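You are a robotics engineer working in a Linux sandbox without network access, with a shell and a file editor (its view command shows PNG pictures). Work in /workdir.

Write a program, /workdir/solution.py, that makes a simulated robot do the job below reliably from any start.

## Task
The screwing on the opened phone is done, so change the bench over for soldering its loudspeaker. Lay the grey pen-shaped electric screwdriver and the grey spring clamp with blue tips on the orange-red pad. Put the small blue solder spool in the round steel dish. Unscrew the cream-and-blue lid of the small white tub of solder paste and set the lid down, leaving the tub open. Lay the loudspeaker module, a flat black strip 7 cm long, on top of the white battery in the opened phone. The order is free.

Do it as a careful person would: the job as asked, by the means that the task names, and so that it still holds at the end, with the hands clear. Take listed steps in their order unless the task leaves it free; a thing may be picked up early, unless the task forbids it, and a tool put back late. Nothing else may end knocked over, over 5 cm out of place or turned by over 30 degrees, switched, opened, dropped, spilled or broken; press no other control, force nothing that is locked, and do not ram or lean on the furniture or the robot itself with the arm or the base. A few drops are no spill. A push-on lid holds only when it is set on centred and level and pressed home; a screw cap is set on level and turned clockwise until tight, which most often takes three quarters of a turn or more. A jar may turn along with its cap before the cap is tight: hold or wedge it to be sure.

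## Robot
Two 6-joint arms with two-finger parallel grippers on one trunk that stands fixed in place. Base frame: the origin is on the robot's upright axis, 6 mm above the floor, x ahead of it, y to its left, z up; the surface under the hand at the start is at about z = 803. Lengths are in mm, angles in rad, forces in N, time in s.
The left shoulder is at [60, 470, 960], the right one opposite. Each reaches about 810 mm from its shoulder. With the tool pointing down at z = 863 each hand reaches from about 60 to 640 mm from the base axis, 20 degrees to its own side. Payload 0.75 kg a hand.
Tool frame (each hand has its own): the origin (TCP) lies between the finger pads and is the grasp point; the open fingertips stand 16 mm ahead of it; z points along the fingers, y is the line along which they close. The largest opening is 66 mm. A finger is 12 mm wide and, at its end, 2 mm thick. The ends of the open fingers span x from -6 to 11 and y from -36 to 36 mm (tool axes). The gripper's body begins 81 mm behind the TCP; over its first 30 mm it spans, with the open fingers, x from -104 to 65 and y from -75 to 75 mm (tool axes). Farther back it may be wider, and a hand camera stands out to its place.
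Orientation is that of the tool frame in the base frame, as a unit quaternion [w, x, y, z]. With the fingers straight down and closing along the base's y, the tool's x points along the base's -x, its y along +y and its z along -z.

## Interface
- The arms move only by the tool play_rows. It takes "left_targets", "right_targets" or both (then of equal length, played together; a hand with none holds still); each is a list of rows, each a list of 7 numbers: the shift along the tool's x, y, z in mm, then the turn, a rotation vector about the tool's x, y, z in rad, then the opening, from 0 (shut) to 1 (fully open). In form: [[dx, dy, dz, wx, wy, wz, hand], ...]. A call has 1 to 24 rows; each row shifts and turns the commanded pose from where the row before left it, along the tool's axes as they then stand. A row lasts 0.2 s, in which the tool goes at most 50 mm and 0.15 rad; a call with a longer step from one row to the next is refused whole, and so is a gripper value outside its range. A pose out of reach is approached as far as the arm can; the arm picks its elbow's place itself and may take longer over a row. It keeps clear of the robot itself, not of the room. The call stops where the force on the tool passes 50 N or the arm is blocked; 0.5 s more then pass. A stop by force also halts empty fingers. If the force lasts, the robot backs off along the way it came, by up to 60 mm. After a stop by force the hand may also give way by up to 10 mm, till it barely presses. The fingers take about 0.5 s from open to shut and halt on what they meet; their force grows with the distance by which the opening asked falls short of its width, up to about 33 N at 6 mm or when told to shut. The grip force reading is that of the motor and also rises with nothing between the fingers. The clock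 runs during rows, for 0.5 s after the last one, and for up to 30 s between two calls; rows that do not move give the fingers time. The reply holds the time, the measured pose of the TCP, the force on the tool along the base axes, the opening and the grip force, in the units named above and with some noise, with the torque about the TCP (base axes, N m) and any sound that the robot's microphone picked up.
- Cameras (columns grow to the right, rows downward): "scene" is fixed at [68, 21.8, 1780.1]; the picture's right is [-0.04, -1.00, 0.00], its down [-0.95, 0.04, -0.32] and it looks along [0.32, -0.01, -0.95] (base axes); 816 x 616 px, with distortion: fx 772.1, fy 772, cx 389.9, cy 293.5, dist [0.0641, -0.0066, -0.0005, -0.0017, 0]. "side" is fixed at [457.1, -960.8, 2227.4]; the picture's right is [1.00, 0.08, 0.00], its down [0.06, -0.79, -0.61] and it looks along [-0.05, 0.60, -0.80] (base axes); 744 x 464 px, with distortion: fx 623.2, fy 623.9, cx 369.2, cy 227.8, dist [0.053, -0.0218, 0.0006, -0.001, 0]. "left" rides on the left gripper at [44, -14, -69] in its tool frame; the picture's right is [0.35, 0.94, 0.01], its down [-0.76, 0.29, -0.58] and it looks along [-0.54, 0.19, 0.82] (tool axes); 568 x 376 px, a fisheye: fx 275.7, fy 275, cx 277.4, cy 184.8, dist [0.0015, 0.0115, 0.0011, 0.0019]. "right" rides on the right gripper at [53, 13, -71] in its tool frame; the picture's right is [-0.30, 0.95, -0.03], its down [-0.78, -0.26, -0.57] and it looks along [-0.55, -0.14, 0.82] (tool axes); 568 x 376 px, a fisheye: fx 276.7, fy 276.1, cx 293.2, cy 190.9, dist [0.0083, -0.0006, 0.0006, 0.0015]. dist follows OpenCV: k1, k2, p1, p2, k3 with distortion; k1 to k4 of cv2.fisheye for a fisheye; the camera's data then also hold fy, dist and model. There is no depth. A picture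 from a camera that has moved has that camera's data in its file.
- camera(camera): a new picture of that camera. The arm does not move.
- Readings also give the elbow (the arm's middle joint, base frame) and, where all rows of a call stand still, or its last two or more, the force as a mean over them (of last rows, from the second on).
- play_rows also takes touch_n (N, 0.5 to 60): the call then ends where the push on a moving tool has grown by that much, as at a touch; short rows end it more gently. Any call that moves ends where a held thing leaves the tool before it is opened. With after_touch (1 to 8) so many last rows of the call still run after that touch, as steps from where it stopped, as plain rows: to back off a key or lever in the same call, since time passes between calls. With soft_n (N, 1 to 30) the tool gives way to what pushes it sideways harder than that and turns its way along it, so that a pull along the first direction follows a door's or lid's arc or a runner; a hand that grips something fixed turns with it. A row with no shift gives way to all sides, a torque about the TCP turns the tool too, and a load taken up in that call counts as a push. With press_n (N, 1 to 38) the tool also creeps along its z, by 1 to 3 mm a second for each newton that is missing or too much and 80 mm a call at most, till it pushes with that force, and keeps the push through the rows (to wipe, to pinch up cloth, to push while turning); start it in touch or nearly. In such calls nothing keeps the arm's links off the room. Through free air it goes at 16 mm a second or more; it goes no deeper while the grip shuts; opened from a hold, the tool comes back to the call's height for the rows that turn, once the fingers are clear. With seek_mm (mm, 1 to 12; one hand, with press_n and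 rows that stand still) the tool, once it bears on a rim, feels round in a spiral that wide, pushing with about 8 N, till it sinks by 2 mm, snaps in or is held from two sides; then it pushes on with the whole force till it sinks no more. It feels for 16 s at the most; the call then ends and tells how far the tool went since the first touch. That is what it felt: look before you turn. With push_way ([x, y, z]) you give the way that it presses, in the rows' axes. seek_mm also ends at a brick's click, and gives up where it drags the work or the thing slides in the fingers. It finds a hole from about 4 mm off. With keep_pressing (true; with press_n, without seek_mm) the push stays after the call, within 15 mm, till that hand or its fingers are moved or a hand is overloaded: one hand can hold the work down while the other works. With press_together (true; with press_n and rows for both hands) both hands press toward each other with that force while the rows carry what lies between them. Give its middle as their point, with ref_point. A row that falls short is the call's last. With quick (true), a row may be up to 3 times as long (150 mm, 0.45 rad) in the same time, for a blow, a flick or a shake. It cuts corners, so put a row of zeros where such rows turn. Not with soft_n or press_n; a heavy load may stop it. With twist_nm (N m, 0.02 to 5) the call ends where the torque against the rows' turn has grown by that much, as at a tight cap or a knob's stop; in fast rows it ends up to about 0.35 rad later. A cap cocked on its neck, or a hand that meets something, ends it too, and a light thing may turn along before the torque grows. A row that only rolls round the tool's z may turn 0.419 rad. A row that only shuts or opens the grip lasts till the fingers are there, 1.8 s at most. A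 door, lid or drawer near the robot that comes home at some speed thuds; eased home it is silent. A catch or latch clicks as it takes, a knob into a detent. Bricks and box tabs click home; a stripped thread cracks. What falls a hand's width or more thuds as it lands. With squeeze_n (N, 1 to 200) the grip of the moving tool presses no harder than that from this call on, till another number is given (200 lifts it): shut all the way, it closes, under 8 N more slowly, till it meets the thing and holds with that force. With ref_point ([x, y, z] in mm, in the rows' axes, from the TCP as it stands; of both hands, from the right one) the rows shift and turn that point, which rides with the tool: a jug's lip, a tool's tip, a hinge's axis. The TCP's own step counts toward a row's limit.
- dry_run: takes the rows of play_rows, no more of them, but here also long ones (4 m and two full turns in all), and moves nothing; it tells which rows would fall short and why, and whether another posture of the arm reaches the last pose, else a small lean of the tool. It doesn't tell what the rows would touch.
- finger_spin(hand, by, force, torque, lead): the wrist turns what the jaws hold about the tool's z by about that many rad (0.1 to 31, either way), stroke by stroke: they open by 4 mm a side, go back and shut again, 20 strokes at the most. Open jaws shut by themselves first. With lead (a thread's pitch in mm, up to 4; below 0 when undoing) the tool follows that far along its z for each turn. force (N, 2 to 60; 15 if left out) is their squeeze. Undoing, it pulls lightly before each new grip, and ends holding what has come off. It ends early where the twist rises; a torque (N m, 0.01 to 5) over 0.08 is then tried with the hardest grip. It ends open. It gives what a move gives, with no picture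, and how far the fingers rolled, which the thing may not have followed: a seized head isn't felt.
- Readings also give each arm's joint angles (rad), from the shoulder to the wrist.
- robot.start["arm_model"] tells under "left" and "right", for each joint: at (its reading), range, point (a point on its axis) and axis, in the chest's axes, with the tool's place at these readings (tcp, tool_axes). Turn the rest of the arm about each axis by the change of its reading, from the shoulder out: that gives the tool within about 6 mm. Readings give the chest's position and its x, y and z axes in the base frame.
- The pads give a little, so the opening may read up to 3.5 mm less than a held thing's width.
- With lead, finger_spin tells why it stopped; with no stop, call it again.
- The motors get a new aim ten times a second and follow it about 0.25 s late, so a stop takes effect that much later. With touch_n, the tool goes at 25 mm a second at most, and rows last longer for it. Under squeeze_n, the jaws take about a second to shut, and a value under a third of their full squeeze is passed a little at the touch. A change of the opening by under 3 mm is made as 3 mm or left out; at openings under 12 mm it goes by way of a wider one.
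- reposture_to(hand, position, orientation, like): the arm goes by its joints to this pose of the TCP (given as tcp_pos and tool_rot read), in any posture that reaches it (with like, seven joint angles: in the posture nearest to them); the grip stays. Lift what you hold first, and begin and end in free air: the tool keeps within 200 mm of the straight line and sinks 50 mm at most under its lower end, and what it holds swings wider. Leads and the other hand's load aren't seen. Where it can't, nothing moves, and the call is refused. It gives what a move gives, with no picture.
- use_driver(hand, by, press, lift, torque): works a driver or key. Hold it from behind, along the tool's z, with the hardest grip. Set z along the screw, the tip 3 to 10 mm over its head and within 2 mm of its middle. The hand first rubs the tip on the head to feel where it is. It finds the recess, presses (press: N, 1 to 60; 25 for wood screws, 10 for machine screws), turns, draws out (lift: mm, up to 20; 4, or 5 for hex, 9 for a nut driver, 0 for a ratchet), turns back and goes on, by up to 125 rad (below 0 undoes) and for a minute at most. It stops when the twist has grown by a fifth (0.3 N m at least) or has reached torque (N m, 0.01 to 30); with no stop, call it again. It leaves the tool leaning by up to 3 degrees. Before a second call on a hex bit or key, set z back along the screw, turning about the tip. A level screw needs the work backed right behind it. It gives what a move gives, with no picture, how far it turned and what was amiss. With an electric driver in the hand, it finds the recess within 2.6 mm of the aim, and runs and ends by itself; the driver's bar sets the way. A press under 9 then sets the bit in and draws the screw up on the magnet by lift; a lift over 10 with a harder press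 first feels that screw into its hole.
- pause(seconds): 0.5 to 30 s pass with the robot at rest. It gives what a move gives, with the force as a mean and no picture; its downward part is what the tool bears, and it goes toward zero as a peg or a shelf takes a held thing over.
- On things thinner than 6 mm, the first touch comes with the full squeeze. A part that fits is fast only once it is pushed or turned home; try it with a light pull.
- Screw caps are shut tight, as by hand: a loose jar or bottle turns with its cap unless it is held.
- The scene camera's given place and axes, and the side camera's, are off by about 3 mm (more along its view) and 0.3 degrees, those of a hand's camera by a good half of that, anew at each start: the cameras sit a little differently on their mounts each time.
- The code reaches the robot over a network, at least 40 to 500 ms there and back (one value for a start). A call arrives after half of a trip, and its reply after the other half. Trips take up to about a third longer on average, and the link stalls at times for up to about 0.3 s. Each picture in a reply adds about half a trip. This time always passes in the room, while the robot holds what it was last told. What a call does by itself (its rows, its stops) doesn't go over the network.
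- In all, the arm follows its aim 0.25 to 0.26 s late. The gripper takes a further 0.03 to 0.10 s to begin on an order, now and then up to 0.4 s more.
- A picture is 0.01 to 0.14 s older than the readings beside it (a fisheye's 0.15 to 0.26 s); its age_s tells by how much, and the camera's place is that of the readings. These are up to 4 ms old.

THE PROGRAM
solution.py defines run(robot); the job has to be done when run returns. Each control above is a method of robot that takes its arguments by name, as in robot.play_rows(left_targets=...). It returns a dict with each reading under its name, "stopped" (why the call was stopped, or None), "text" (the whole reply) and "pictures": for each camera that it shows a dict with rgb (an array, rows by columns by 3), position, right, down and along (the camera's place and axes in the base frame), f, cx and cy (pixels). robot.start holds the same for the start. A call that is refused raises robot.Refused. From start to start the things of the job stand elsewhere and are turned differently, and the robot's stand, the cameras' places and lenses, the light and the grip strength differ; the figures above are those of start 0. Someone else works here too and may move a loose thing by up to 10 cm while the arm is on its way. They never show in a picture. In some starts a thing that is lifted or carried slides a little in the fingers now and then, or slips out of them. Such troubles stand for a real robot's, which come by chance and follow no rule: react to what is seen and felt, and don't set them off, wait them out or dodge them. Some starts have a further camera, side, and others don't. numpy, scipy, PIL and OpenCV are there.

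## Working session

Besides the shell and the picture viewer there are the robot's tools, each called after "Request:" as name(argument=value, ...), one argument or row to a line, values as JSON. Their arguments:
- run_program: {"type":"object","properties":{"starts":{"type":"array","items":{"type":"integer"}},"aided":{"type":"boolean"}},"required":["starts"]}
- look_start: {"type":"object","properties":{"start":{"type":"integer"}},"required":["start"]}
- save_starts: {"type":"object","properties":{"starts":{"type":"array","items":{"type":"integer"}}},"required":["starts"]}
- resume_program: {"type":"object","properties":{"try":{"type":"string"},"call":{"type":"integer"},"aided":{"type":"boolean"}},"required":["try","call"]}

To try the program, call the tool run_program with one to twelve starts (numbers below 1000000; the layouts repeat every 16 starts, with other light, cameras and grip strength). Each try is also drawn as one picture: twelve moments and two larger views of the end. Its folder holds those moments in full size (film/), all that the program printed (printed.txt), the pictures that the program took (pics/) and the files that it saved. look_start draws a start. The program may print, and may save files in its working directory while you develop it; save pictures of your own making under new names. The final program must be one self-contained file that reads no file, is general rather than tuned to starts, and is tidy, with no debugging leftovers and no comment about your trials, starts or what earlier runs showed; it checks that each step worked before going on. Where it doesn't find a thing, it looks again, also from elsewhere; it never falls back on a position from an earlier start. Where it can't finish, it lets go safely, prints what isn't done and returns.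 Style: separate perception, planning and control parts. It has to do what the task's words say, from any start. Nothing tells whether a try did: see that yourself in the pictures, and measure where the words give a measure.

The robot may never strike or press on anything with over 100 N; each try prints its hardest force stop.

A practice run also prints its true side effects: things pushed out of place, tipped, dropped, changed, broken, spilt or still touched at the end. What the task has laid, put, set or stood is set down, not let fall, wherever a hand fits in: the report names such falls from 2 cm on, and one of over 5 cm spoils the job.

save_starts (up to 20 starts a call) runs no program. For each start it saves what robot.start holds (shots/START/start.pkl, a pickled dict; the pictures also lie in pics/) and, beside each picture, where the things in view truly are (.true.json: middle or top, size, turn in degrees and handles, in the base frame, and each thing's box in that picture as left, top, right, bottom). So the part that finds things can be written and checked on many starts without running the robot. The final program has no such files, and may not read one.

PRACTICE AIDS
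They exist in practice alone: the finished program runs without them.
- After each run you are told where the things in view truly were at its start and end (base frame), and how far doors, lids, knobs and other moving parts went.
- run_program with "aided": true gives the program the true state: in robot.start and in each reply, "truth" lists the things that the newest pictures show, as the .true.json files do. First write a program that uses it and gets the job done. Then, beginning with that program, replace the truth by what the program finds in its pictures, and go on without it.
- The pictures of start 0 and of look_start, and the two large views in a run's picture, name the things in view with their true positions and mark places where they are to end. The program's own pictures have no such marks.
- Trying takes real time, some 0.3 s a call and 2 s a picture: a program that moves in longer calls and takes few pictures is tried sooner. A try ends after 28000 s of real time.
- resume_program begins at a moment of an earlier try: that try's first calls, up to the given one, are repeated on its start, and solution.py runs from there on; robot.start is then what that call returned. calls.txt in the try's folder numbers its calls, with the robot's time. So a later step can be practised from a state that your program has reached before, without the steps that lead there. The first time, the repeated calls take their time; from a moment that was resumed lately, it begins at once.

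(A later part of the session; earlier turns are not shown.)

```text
truly, at the start (base frame, mm): electric screwdriver middle [445.0, -96.0, 822.0], turned -78.0 degrees; heat pad middle [574.0, -9.0, 828.0], turned -85.0 degrees; solder spool middle [328.0, 130.0, 826.0], turned -9.0 degrees; parts dish top [332.0, 344.0, 814.0], turned -102.0 degrees; solder paste tub middle [375.0, 194.0, 821.0], turned -98.0 degrees; loudspeaker module middle [396.0, 84.0, 814.0], turned 5.0 degrees; phone battery middle [376.0, -13.0, 820.0], turned -81.0 degrees; spring clamp middle [391.0, -249.0, 818.0], turned 0.0 degrees; red test probe middle [426.0, 81.0, 1038.0], turned 110.0 degrees; microscope head middle [470.0, 94.0, 1167.0], slid to -0.0 (shut -21.0, open 21.0); focus knob middle [552.0, 142.0, 1167.0], turned to -0.0 degrees (shut -150.0, open 150.0); opened phone middle [378.0, -26.0, 820.0], turned -81.0 degrees; padded envelope middle [385.0, -46.0, 813.0], turned -96.0 degrees; tighten button middle [445.0, -92.0, 832.0], slid to -0.0 (shut 0.0, open 1.0); tub lid middle [375.0, 194.0, 833.0], turned -31.0 degrees; loosen button middle [449.0, -109.0, 832.0], slid to -0.0 (shut 0.0, open 1.0)
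truly, at the end (base frame, mm): electric screwdriver middle [564.0, -15.0, 839.0], turned -131.0 degrees; heat pad middle [574.0, -9.0, 828.0], turned -85.0 degrees; solder spool middle [330.0, 353.0, 830.0], turned 4.0 degrees; parts dish top [332.0, 344.0, 814.0], turned -102.0 degrees; solder paste tub middle [376.0, 194.0, 821.0], turned -99.0 degrees; loudspeaker module middle [377.0, -14.0, 824.0], turned -76.0 degrees; phone battery middle [375.0, -13.0, 820.0], turned -81.0 degrees; spring clamp middle [605.0, -46.0, 835.0], turned -131.0 degrees; spray trigger middle [390.0, -461.0, 824.0], turned to -0.0 degrees (shut 0.0, open 22.0); alcohol sprayer middle [387.0, -414.0, 829.0], turned 24.0 degrees; parts dish middle [332.0, 344.0, 823.0], turned -102.0 degrees; cotton bud middle [395.0, -340.0, 814.0], turned -23.0 degrees; thin rubber ring middle [360.0, -284.0, 813.0], turned -85.0 degrees; orange pliers middle [520.0, -489.0, 816.0], turned 1.0 degrees; pliers arm middle [526.0, -500.0, 817.0], turned to -0.0 degrees (shut 0.0, open 28.0); tub lid middle [345.0, 252.0, 814.0], turned -162.0 degrees
truly, parts that move: microscope head slides from -21 (shut) to 21 (open) mm: -0 at the start, -0 to -0 on the way, -0 at the end; focus knob turns from -150 (shut) to 150 (open) degrees: -0 at the start, -0 to -0 on the way, -0 at the end; tighten button slides from 0 (shut) to 1 (open) mm: -0 at the start, -0 to -0 on the way, -0 at the end; loosen button slides from 0 (shut) to 1 (open) mm: -0 at the start, -0 to -0 on the way, -0 at the end; spray trigger turns from 0 (shut) to 22 (open) degrees: -0 at the start, -0 to -0 on the way, -0 at the end; pliers arm turns from 0 (shut) to 28 (open) degrees: -0 at the start, -0 to -0 on the way, -0 at the end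; sprung jaw slides from 0 (shut) to 15 (open) mm: -0 at the start, -0 to -0 on the way, -0 at the end; clamp arm turns from 0 (shut) to 26 (open) degrees: -0 at the start, -0 to -0 on the way, -0 at the end
The bench is changed over.

start 182: the program ran to its end; ended at 572 s after 197 calls; force stops 0; side effects: none; picture: runs/053_start182/film.png
truly, at the start (base frame, mm): electric screwdriver middle [383.0, -176.0, 706.0], turned -89.0 degrees; heat pad middle [508.0, -125.0, 712.0], turned -97.0 degrees; solder spool middle [357.0, 57.0, 709.0], turned 78.0 degrees; parts dish top [376.0, 227.0, 699.0], turned -88.0 degrees; solder paste tub middle [348.0, 104.0, 706.0], turned -110.0 degrees; loudspeaker module middle [373.0, -14.0, 699.0], turned -7.0 degrees; phone battery middle [339.0, -93.0, 704.0], turned -93.0 degrees; spring clamp middle [307.0, -291.0, 703.0], turned -11.0 degrees; red test probe middle [398.0, -22.0, 893.0], turned 89.0 degrees; microscope head middle [438.0, -19.0, 1006.0], slid to -0.0 (shut -19.0, open 19.0); focus knob middle [515.0, 8.0, 1006.0], turned to -0.0 degrees (shut -150.0, open 150.0); tub lid middle [348.0, 104.0, 715.0], turned -66.0 degrees; flat screwdriver middle [477.0, 182.0, 721.0], turned -93.0 degrees; hex bolt middle [409.0, 99.0, 703.0], turned -38.0 degrees; wire offcut middle [411.0, 162.0, 698.0], turned -171.0 degrees; tighten button middle [384.0, -172.0, 715.0], slid to -0.0 (shut 0.0, open 1.0)
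truly, at the end (base frame, mm): electric screwdriver middle [538.0, -122.0, 719.0], turned -120.0 degrees; heat pad middle [508.0, -125.0, 712.0], turned -97.0 degrees; solder spool middle [368.0, 222.0, 713.0], turned 108.0 degrees; parts dish top [375.0, 224.0, 699.0], turned -89.0 degrees; solder paste tub middle [347.0, 105.0, 706.0], turned -108.0 degrees; loudspeaker module middle [343.0, -91.0, 708.0], turned 81.0 degrees; phone battery middle [338.0, -92.0, 704.0], turned -93.0 degrees; spring clamp middle [472.0, -136.0, 719.0], turned 70.0 degrees; alcohol sprayer middle [289.0, -442.0, 712.0], turned 8.0 degrees; spray trigger middle [280.0, -482.0, 708.0], turned to -0.0 degrees (shut 0.0, open 22.0); orange pliers middle [378.0, -524.0, 701.0], turned -11.0 degrees; pliers arm middle [381.0, -533.0, 701.0], turned to -0.0 degrees (shut 0.0, open 28.0); cotton bud middle [298.0, -375.0, 699.0], turned -34.0 degrees; white cable middle [405.0, -413.0, 702.0]; yellow toothbrush middle [373.0, -364.0, 702.0], turned -15.0 degrees; 9 V battery middle [399.0, -616.0, 720.0], turned -114.0 degrees
truly, parts that move: microscope head slides from -19 (shut) to 19 (open) mm: -0 at the start, -0 to -0 on the way, -0 at the end; focus knob turns from -150 (shut) to 150 (open) degrees: -0 at the start, -0 to -0 on the way, -0 at the end; tighten button slides from 0 (shut) to 1 (open) mm: -0 at the start, -0 to -0 on the way, -0 at the end; loosen button slides from 0 (shut) to 1 (open) mm: -0 at the start, -0 to -0 on the way, -0 at the end; screwdriver bit turns from 0 (shut) to 360 (open) degrees: 0 at the start, 0 to 0 on the way, 0 at the end; spray trigger turns from 0 (shut) to 22 (open) degrees: -0 at the start, -0 to -0 on the way, -0 at the end; pliers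 arm turns from 0 (shut) to 28 (open) degrees: -0 at the start, -0 to -0 on the way, -0 at the end; sprung jaw slides from 0 (shut) to 14 (open) mm: -0 at the start, -0 to -0 on the way, -0 at the end
The bench is changed over.
```

```bash
cd /workdir && export OMP_NUM_THREADS=1 OPENBLAS_NUM_THREADS=1 && python3 ends.py 053; cmp solution.py runs/053_start171/solution.py && echo same; ls runs | tail -14; cat ends.py; cat hands.py
```

```text
same
052_start169
052_start170
053_start171
053_start172
053_start173
053_start174
053_start175
053_start176
053_start177
053_start178
053_start179
053_start180
053_start181
053_start182
import sys,glob,json,cv2,numpy as np,cam,sol
ims=[]
for d in sorted(glob.glob(f'runs/{sys.argv[1]}_start*')):
    f=sorted(glob.glob(d+'/pics/*_scene.png'))[-1]
    p=json.load(open(d+'/pics/000_scene.json'));p['rgb']=cv2.imread(f)[...,::-1].copy()
    v=sol.View.of('scene',p)
    g=sol.level_grid(np.array([220,-260]),np.array([660,460]),775,1.3)[::-1,::-1]
    px=v.project(g).astype(np.float32)
    c=cv2.remap(p['rgb'],px[...,0].copy(),px[...,1].copy(),cv2.INTER_CUBIC)
    cv2.putText(c,d.split('start')[1],(5,20),0,.7,(255,255,0),2);ims.append(c)
cam.save('p.jpg',cam.grid(ims,3))
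import sys,glob,cv2,cam
ims=[]
for a in sys.argv[1:]:
    r,hand,lo,hi=a.split(':')
    for f in sorted(glob.glob(f'runs/{r}/pics/*_{hand}.png'))[int(lo):int(hi)]:
        c=cv2.imread(f)[...,::-1].copy();c=cv2.resize(c,(500,331));cv2.putText(c,r.split('start')[1]+' '+f.split('/')[-1][:3],(5,20),0,.7,(255,255,0),2);ims.append(c)
cam.save('p.jpg',cam.grid(ims,3))
```

View /workdir/v/p.jpg

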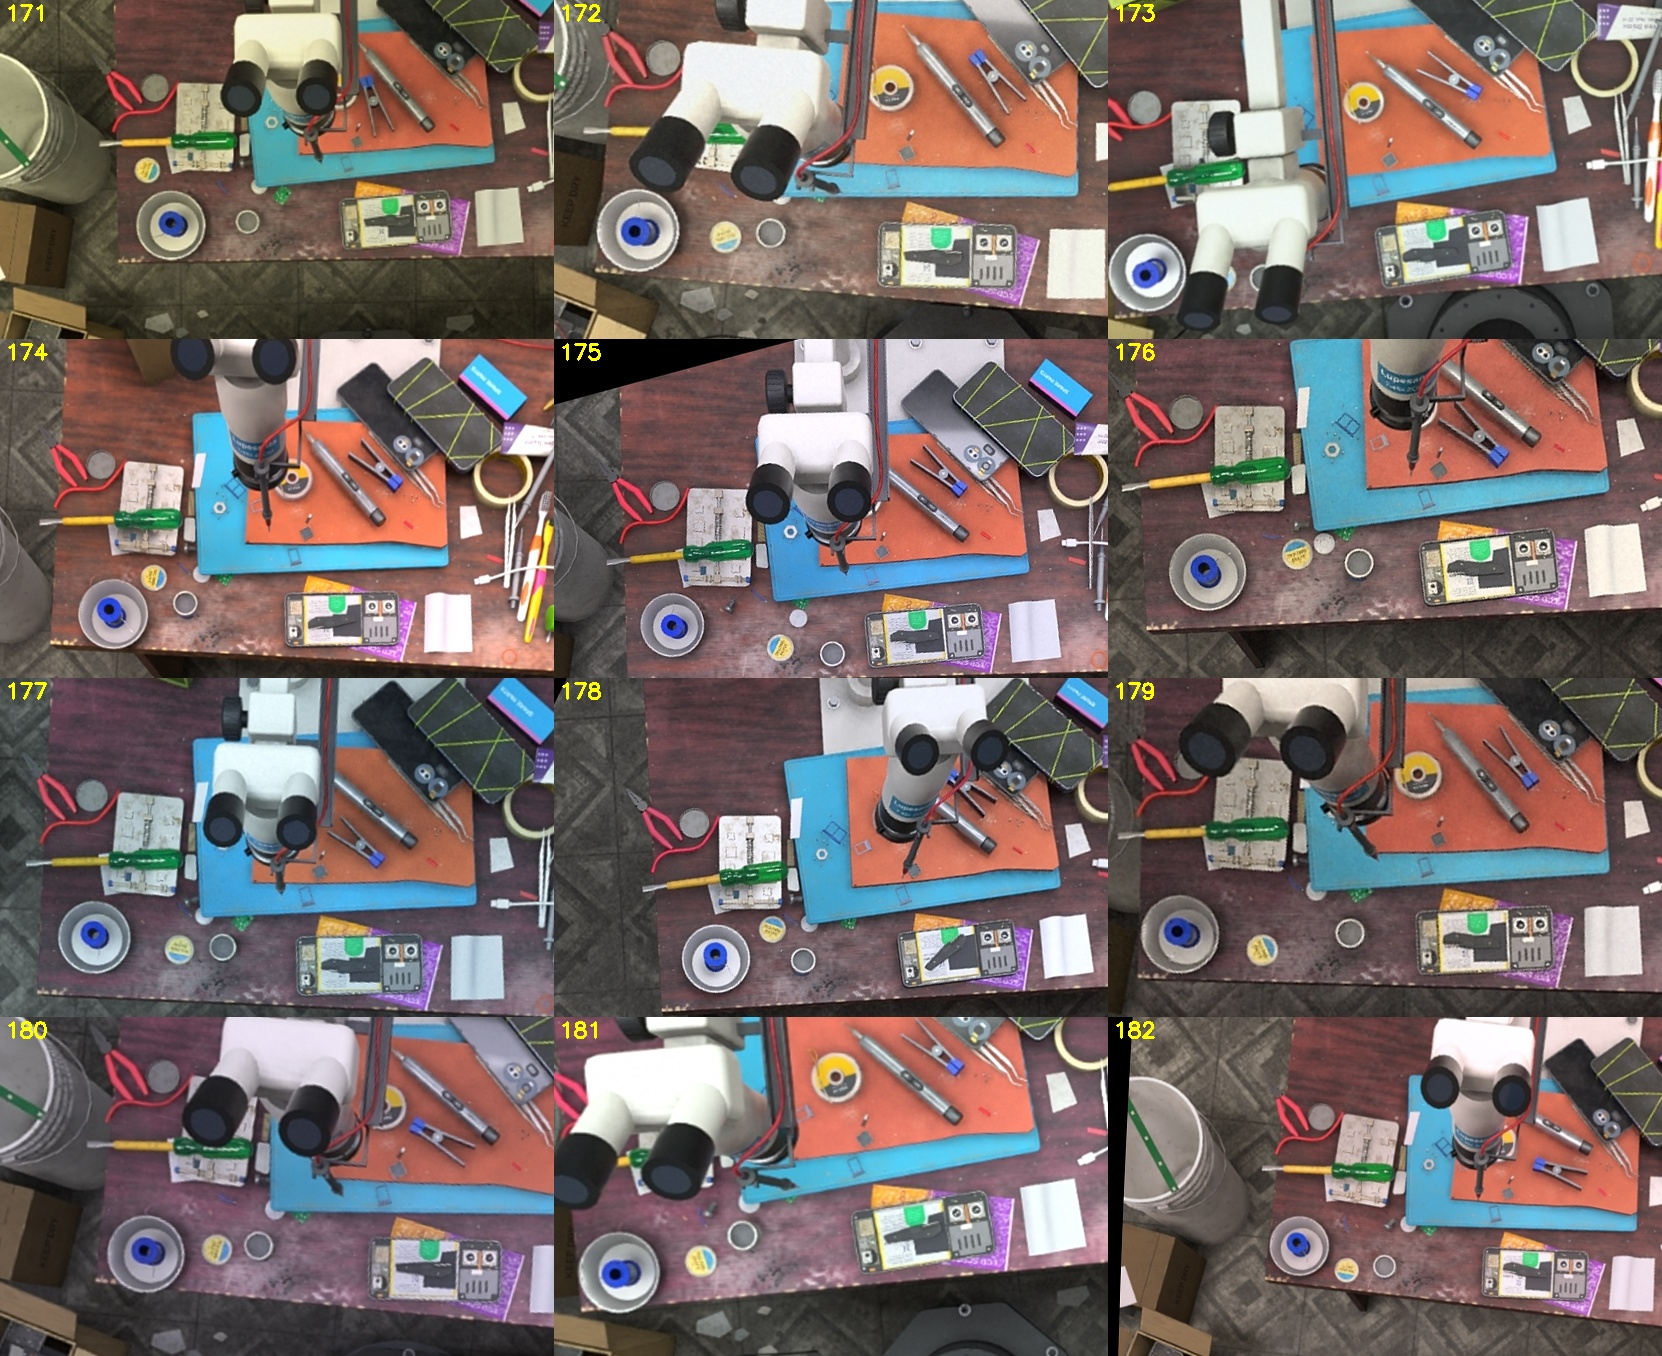

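```bash
cd /workdir && ls -la v/p.jpg && ls runs/053_start171 && for d in runs/053_start*; do echo "== $d"; cat $d/printed.txt | tail -5; done
```

```text
-rw-r--r-- 1 agent agent 851307 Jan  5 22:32 v/p.jpg
calls.txt
film
film.png
pics
printed.txt
solution.py
== runs/053_start171
The bench is changed over.
== runs/053_start172
The bench is changed over.
== runs/053_start173
The bench is changed over.
== runs/053_start174
Trying to put the solder spool in the dish: stopped in row 5 (left hand): the held thing left the tool; the commanded pose is now the measured one.
The bench is changed over.
== runs/053_start175
The bench is changed over.
== runs/053_start176
The bench is changed over.
== runs/053_start177
The bench is changed over.
== runs/053_start178
Trying to lay the screwdriver on the pad: stopped in row 4 (right hand): the held thing left the tool; the commanded pose is now the measured one.
The bench is changed over.
== runs/053_start179
The bench is changed over.
== runs/053_start180
The bench is changed over.
== runs/053_start181
The bench is changed over.
== runs/053_start182
The bench is changed over.
```

```bash
cd /workdir && export OMP_NUM_THREADS=1 OPENBLAS_NUM_THREADS=1 && ls runs/053_start173/pics/*.png | tail -25 | xargs -n1 basename | tr '\n' ' '; echo; ls runs/053_start178/pics/*.png | xargs -n1 basename | tr '\n' ' '; python3 hands.py 053_start173:left:-6:999 053_start173:right:-6:999
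```

```text
018_left.png 023_left.png 027_left.png 035_right.png 039_right.png 045_right.png 049_right.png 053_right.png 056_scene.png 060_left.png 072_left.png 079_left.png 085_right.png 099_right.png 104_right.png 123_right.png 127_scene.png 130_left.png 147_right.png 181_left.png 201_left.png 206_left.png 219_left.png 225_left.png 229_scene.png 
000_left.png 000_right.png 000_scene.png 000_side.png 004_scene.png 008_left.png 012_left.png 018_left.png 023_left.png 027_left.png 035_right.png 039_right.png 045_right.png 049_right.png 053_right.png 056_scene.png 061_left.png 072_left.png 079_left.png 084_right.png 098_right.png 102_right.png 105_right.png 120_right.png 124_right.png 139_right.png 141_scene.png 144_left.png 160_right.png 192_left.png 211_left.png 214_left.png 224_left.png 230_left.png 235_scene.png 
```

View /workdir/v/p.jpg

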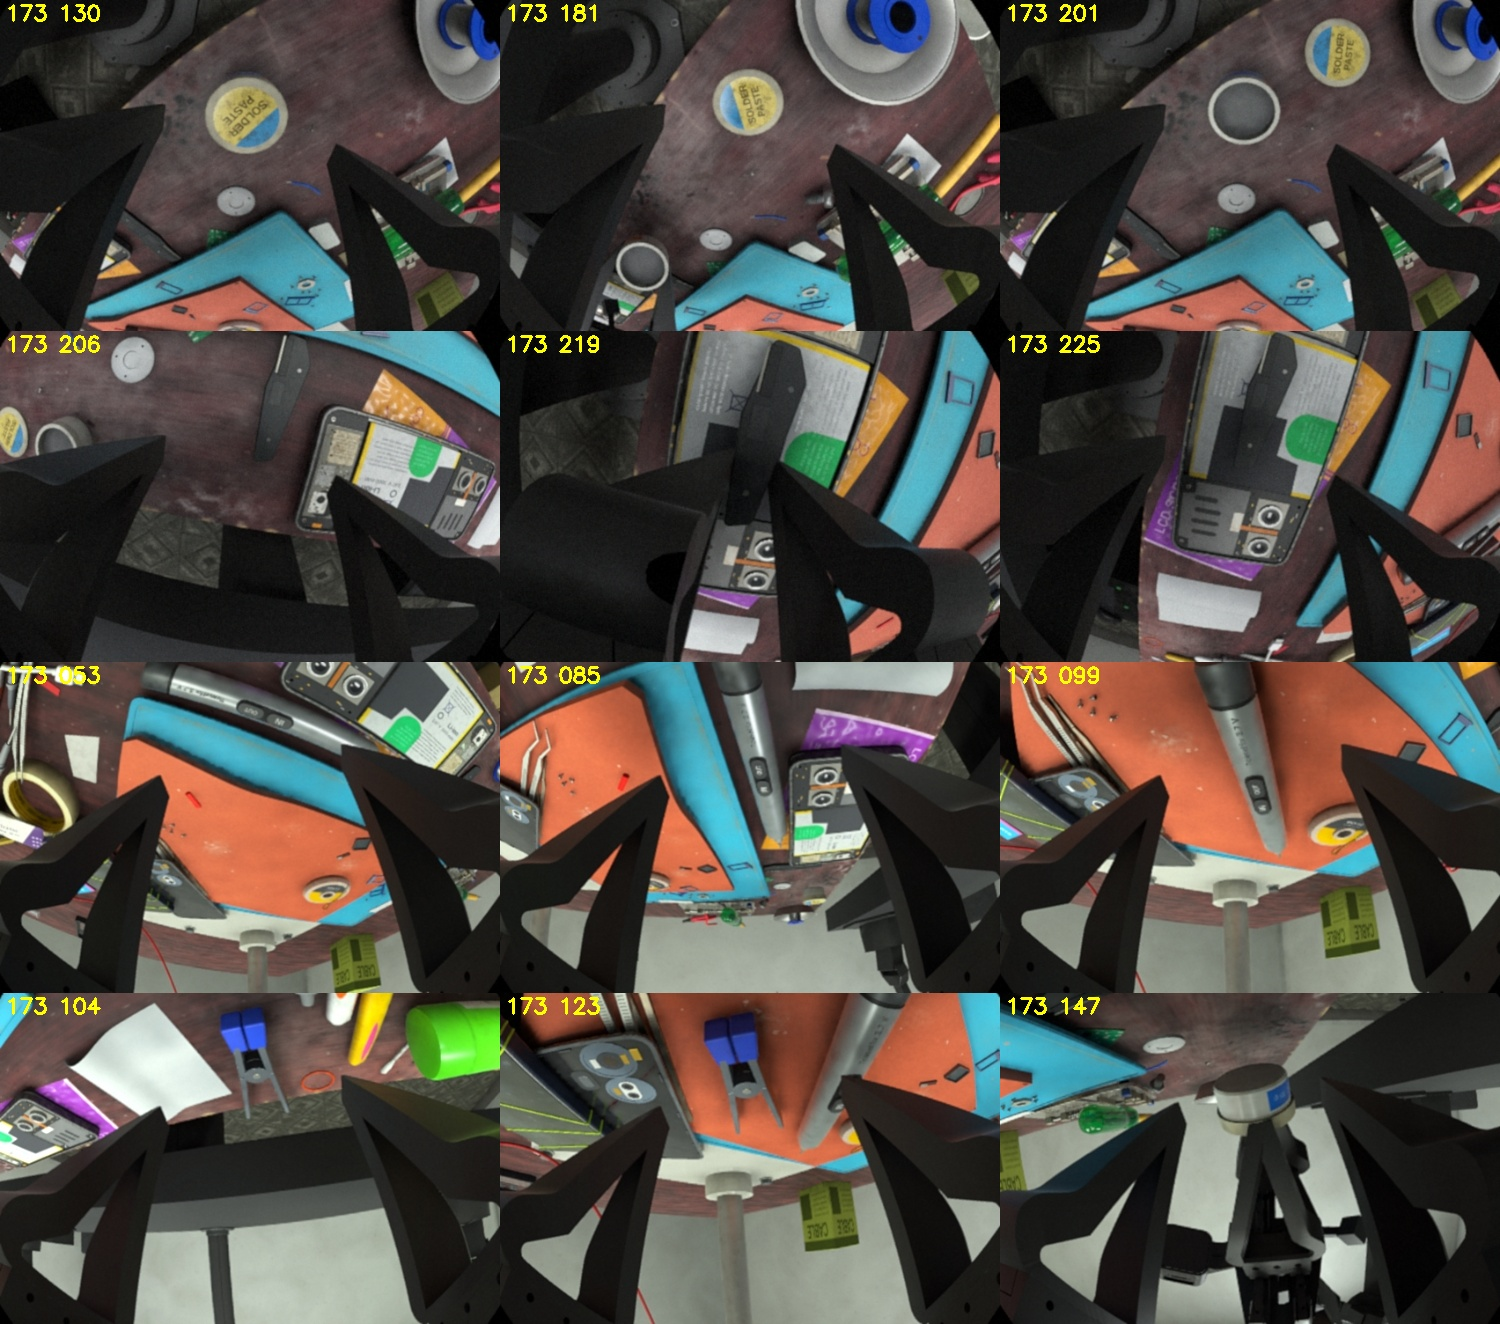

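View /workdir/runs/053_start178/film.png

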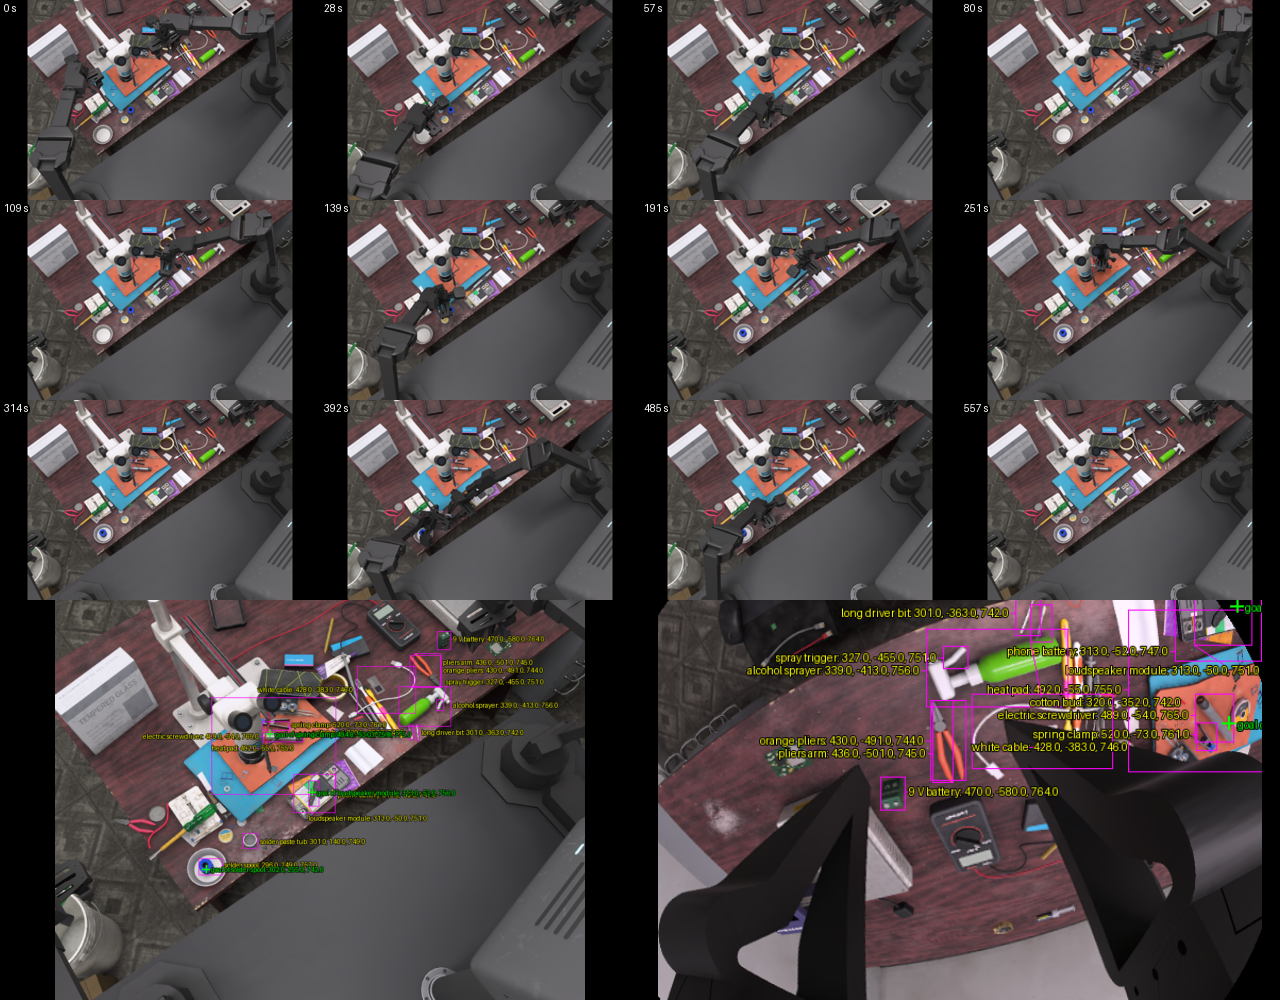

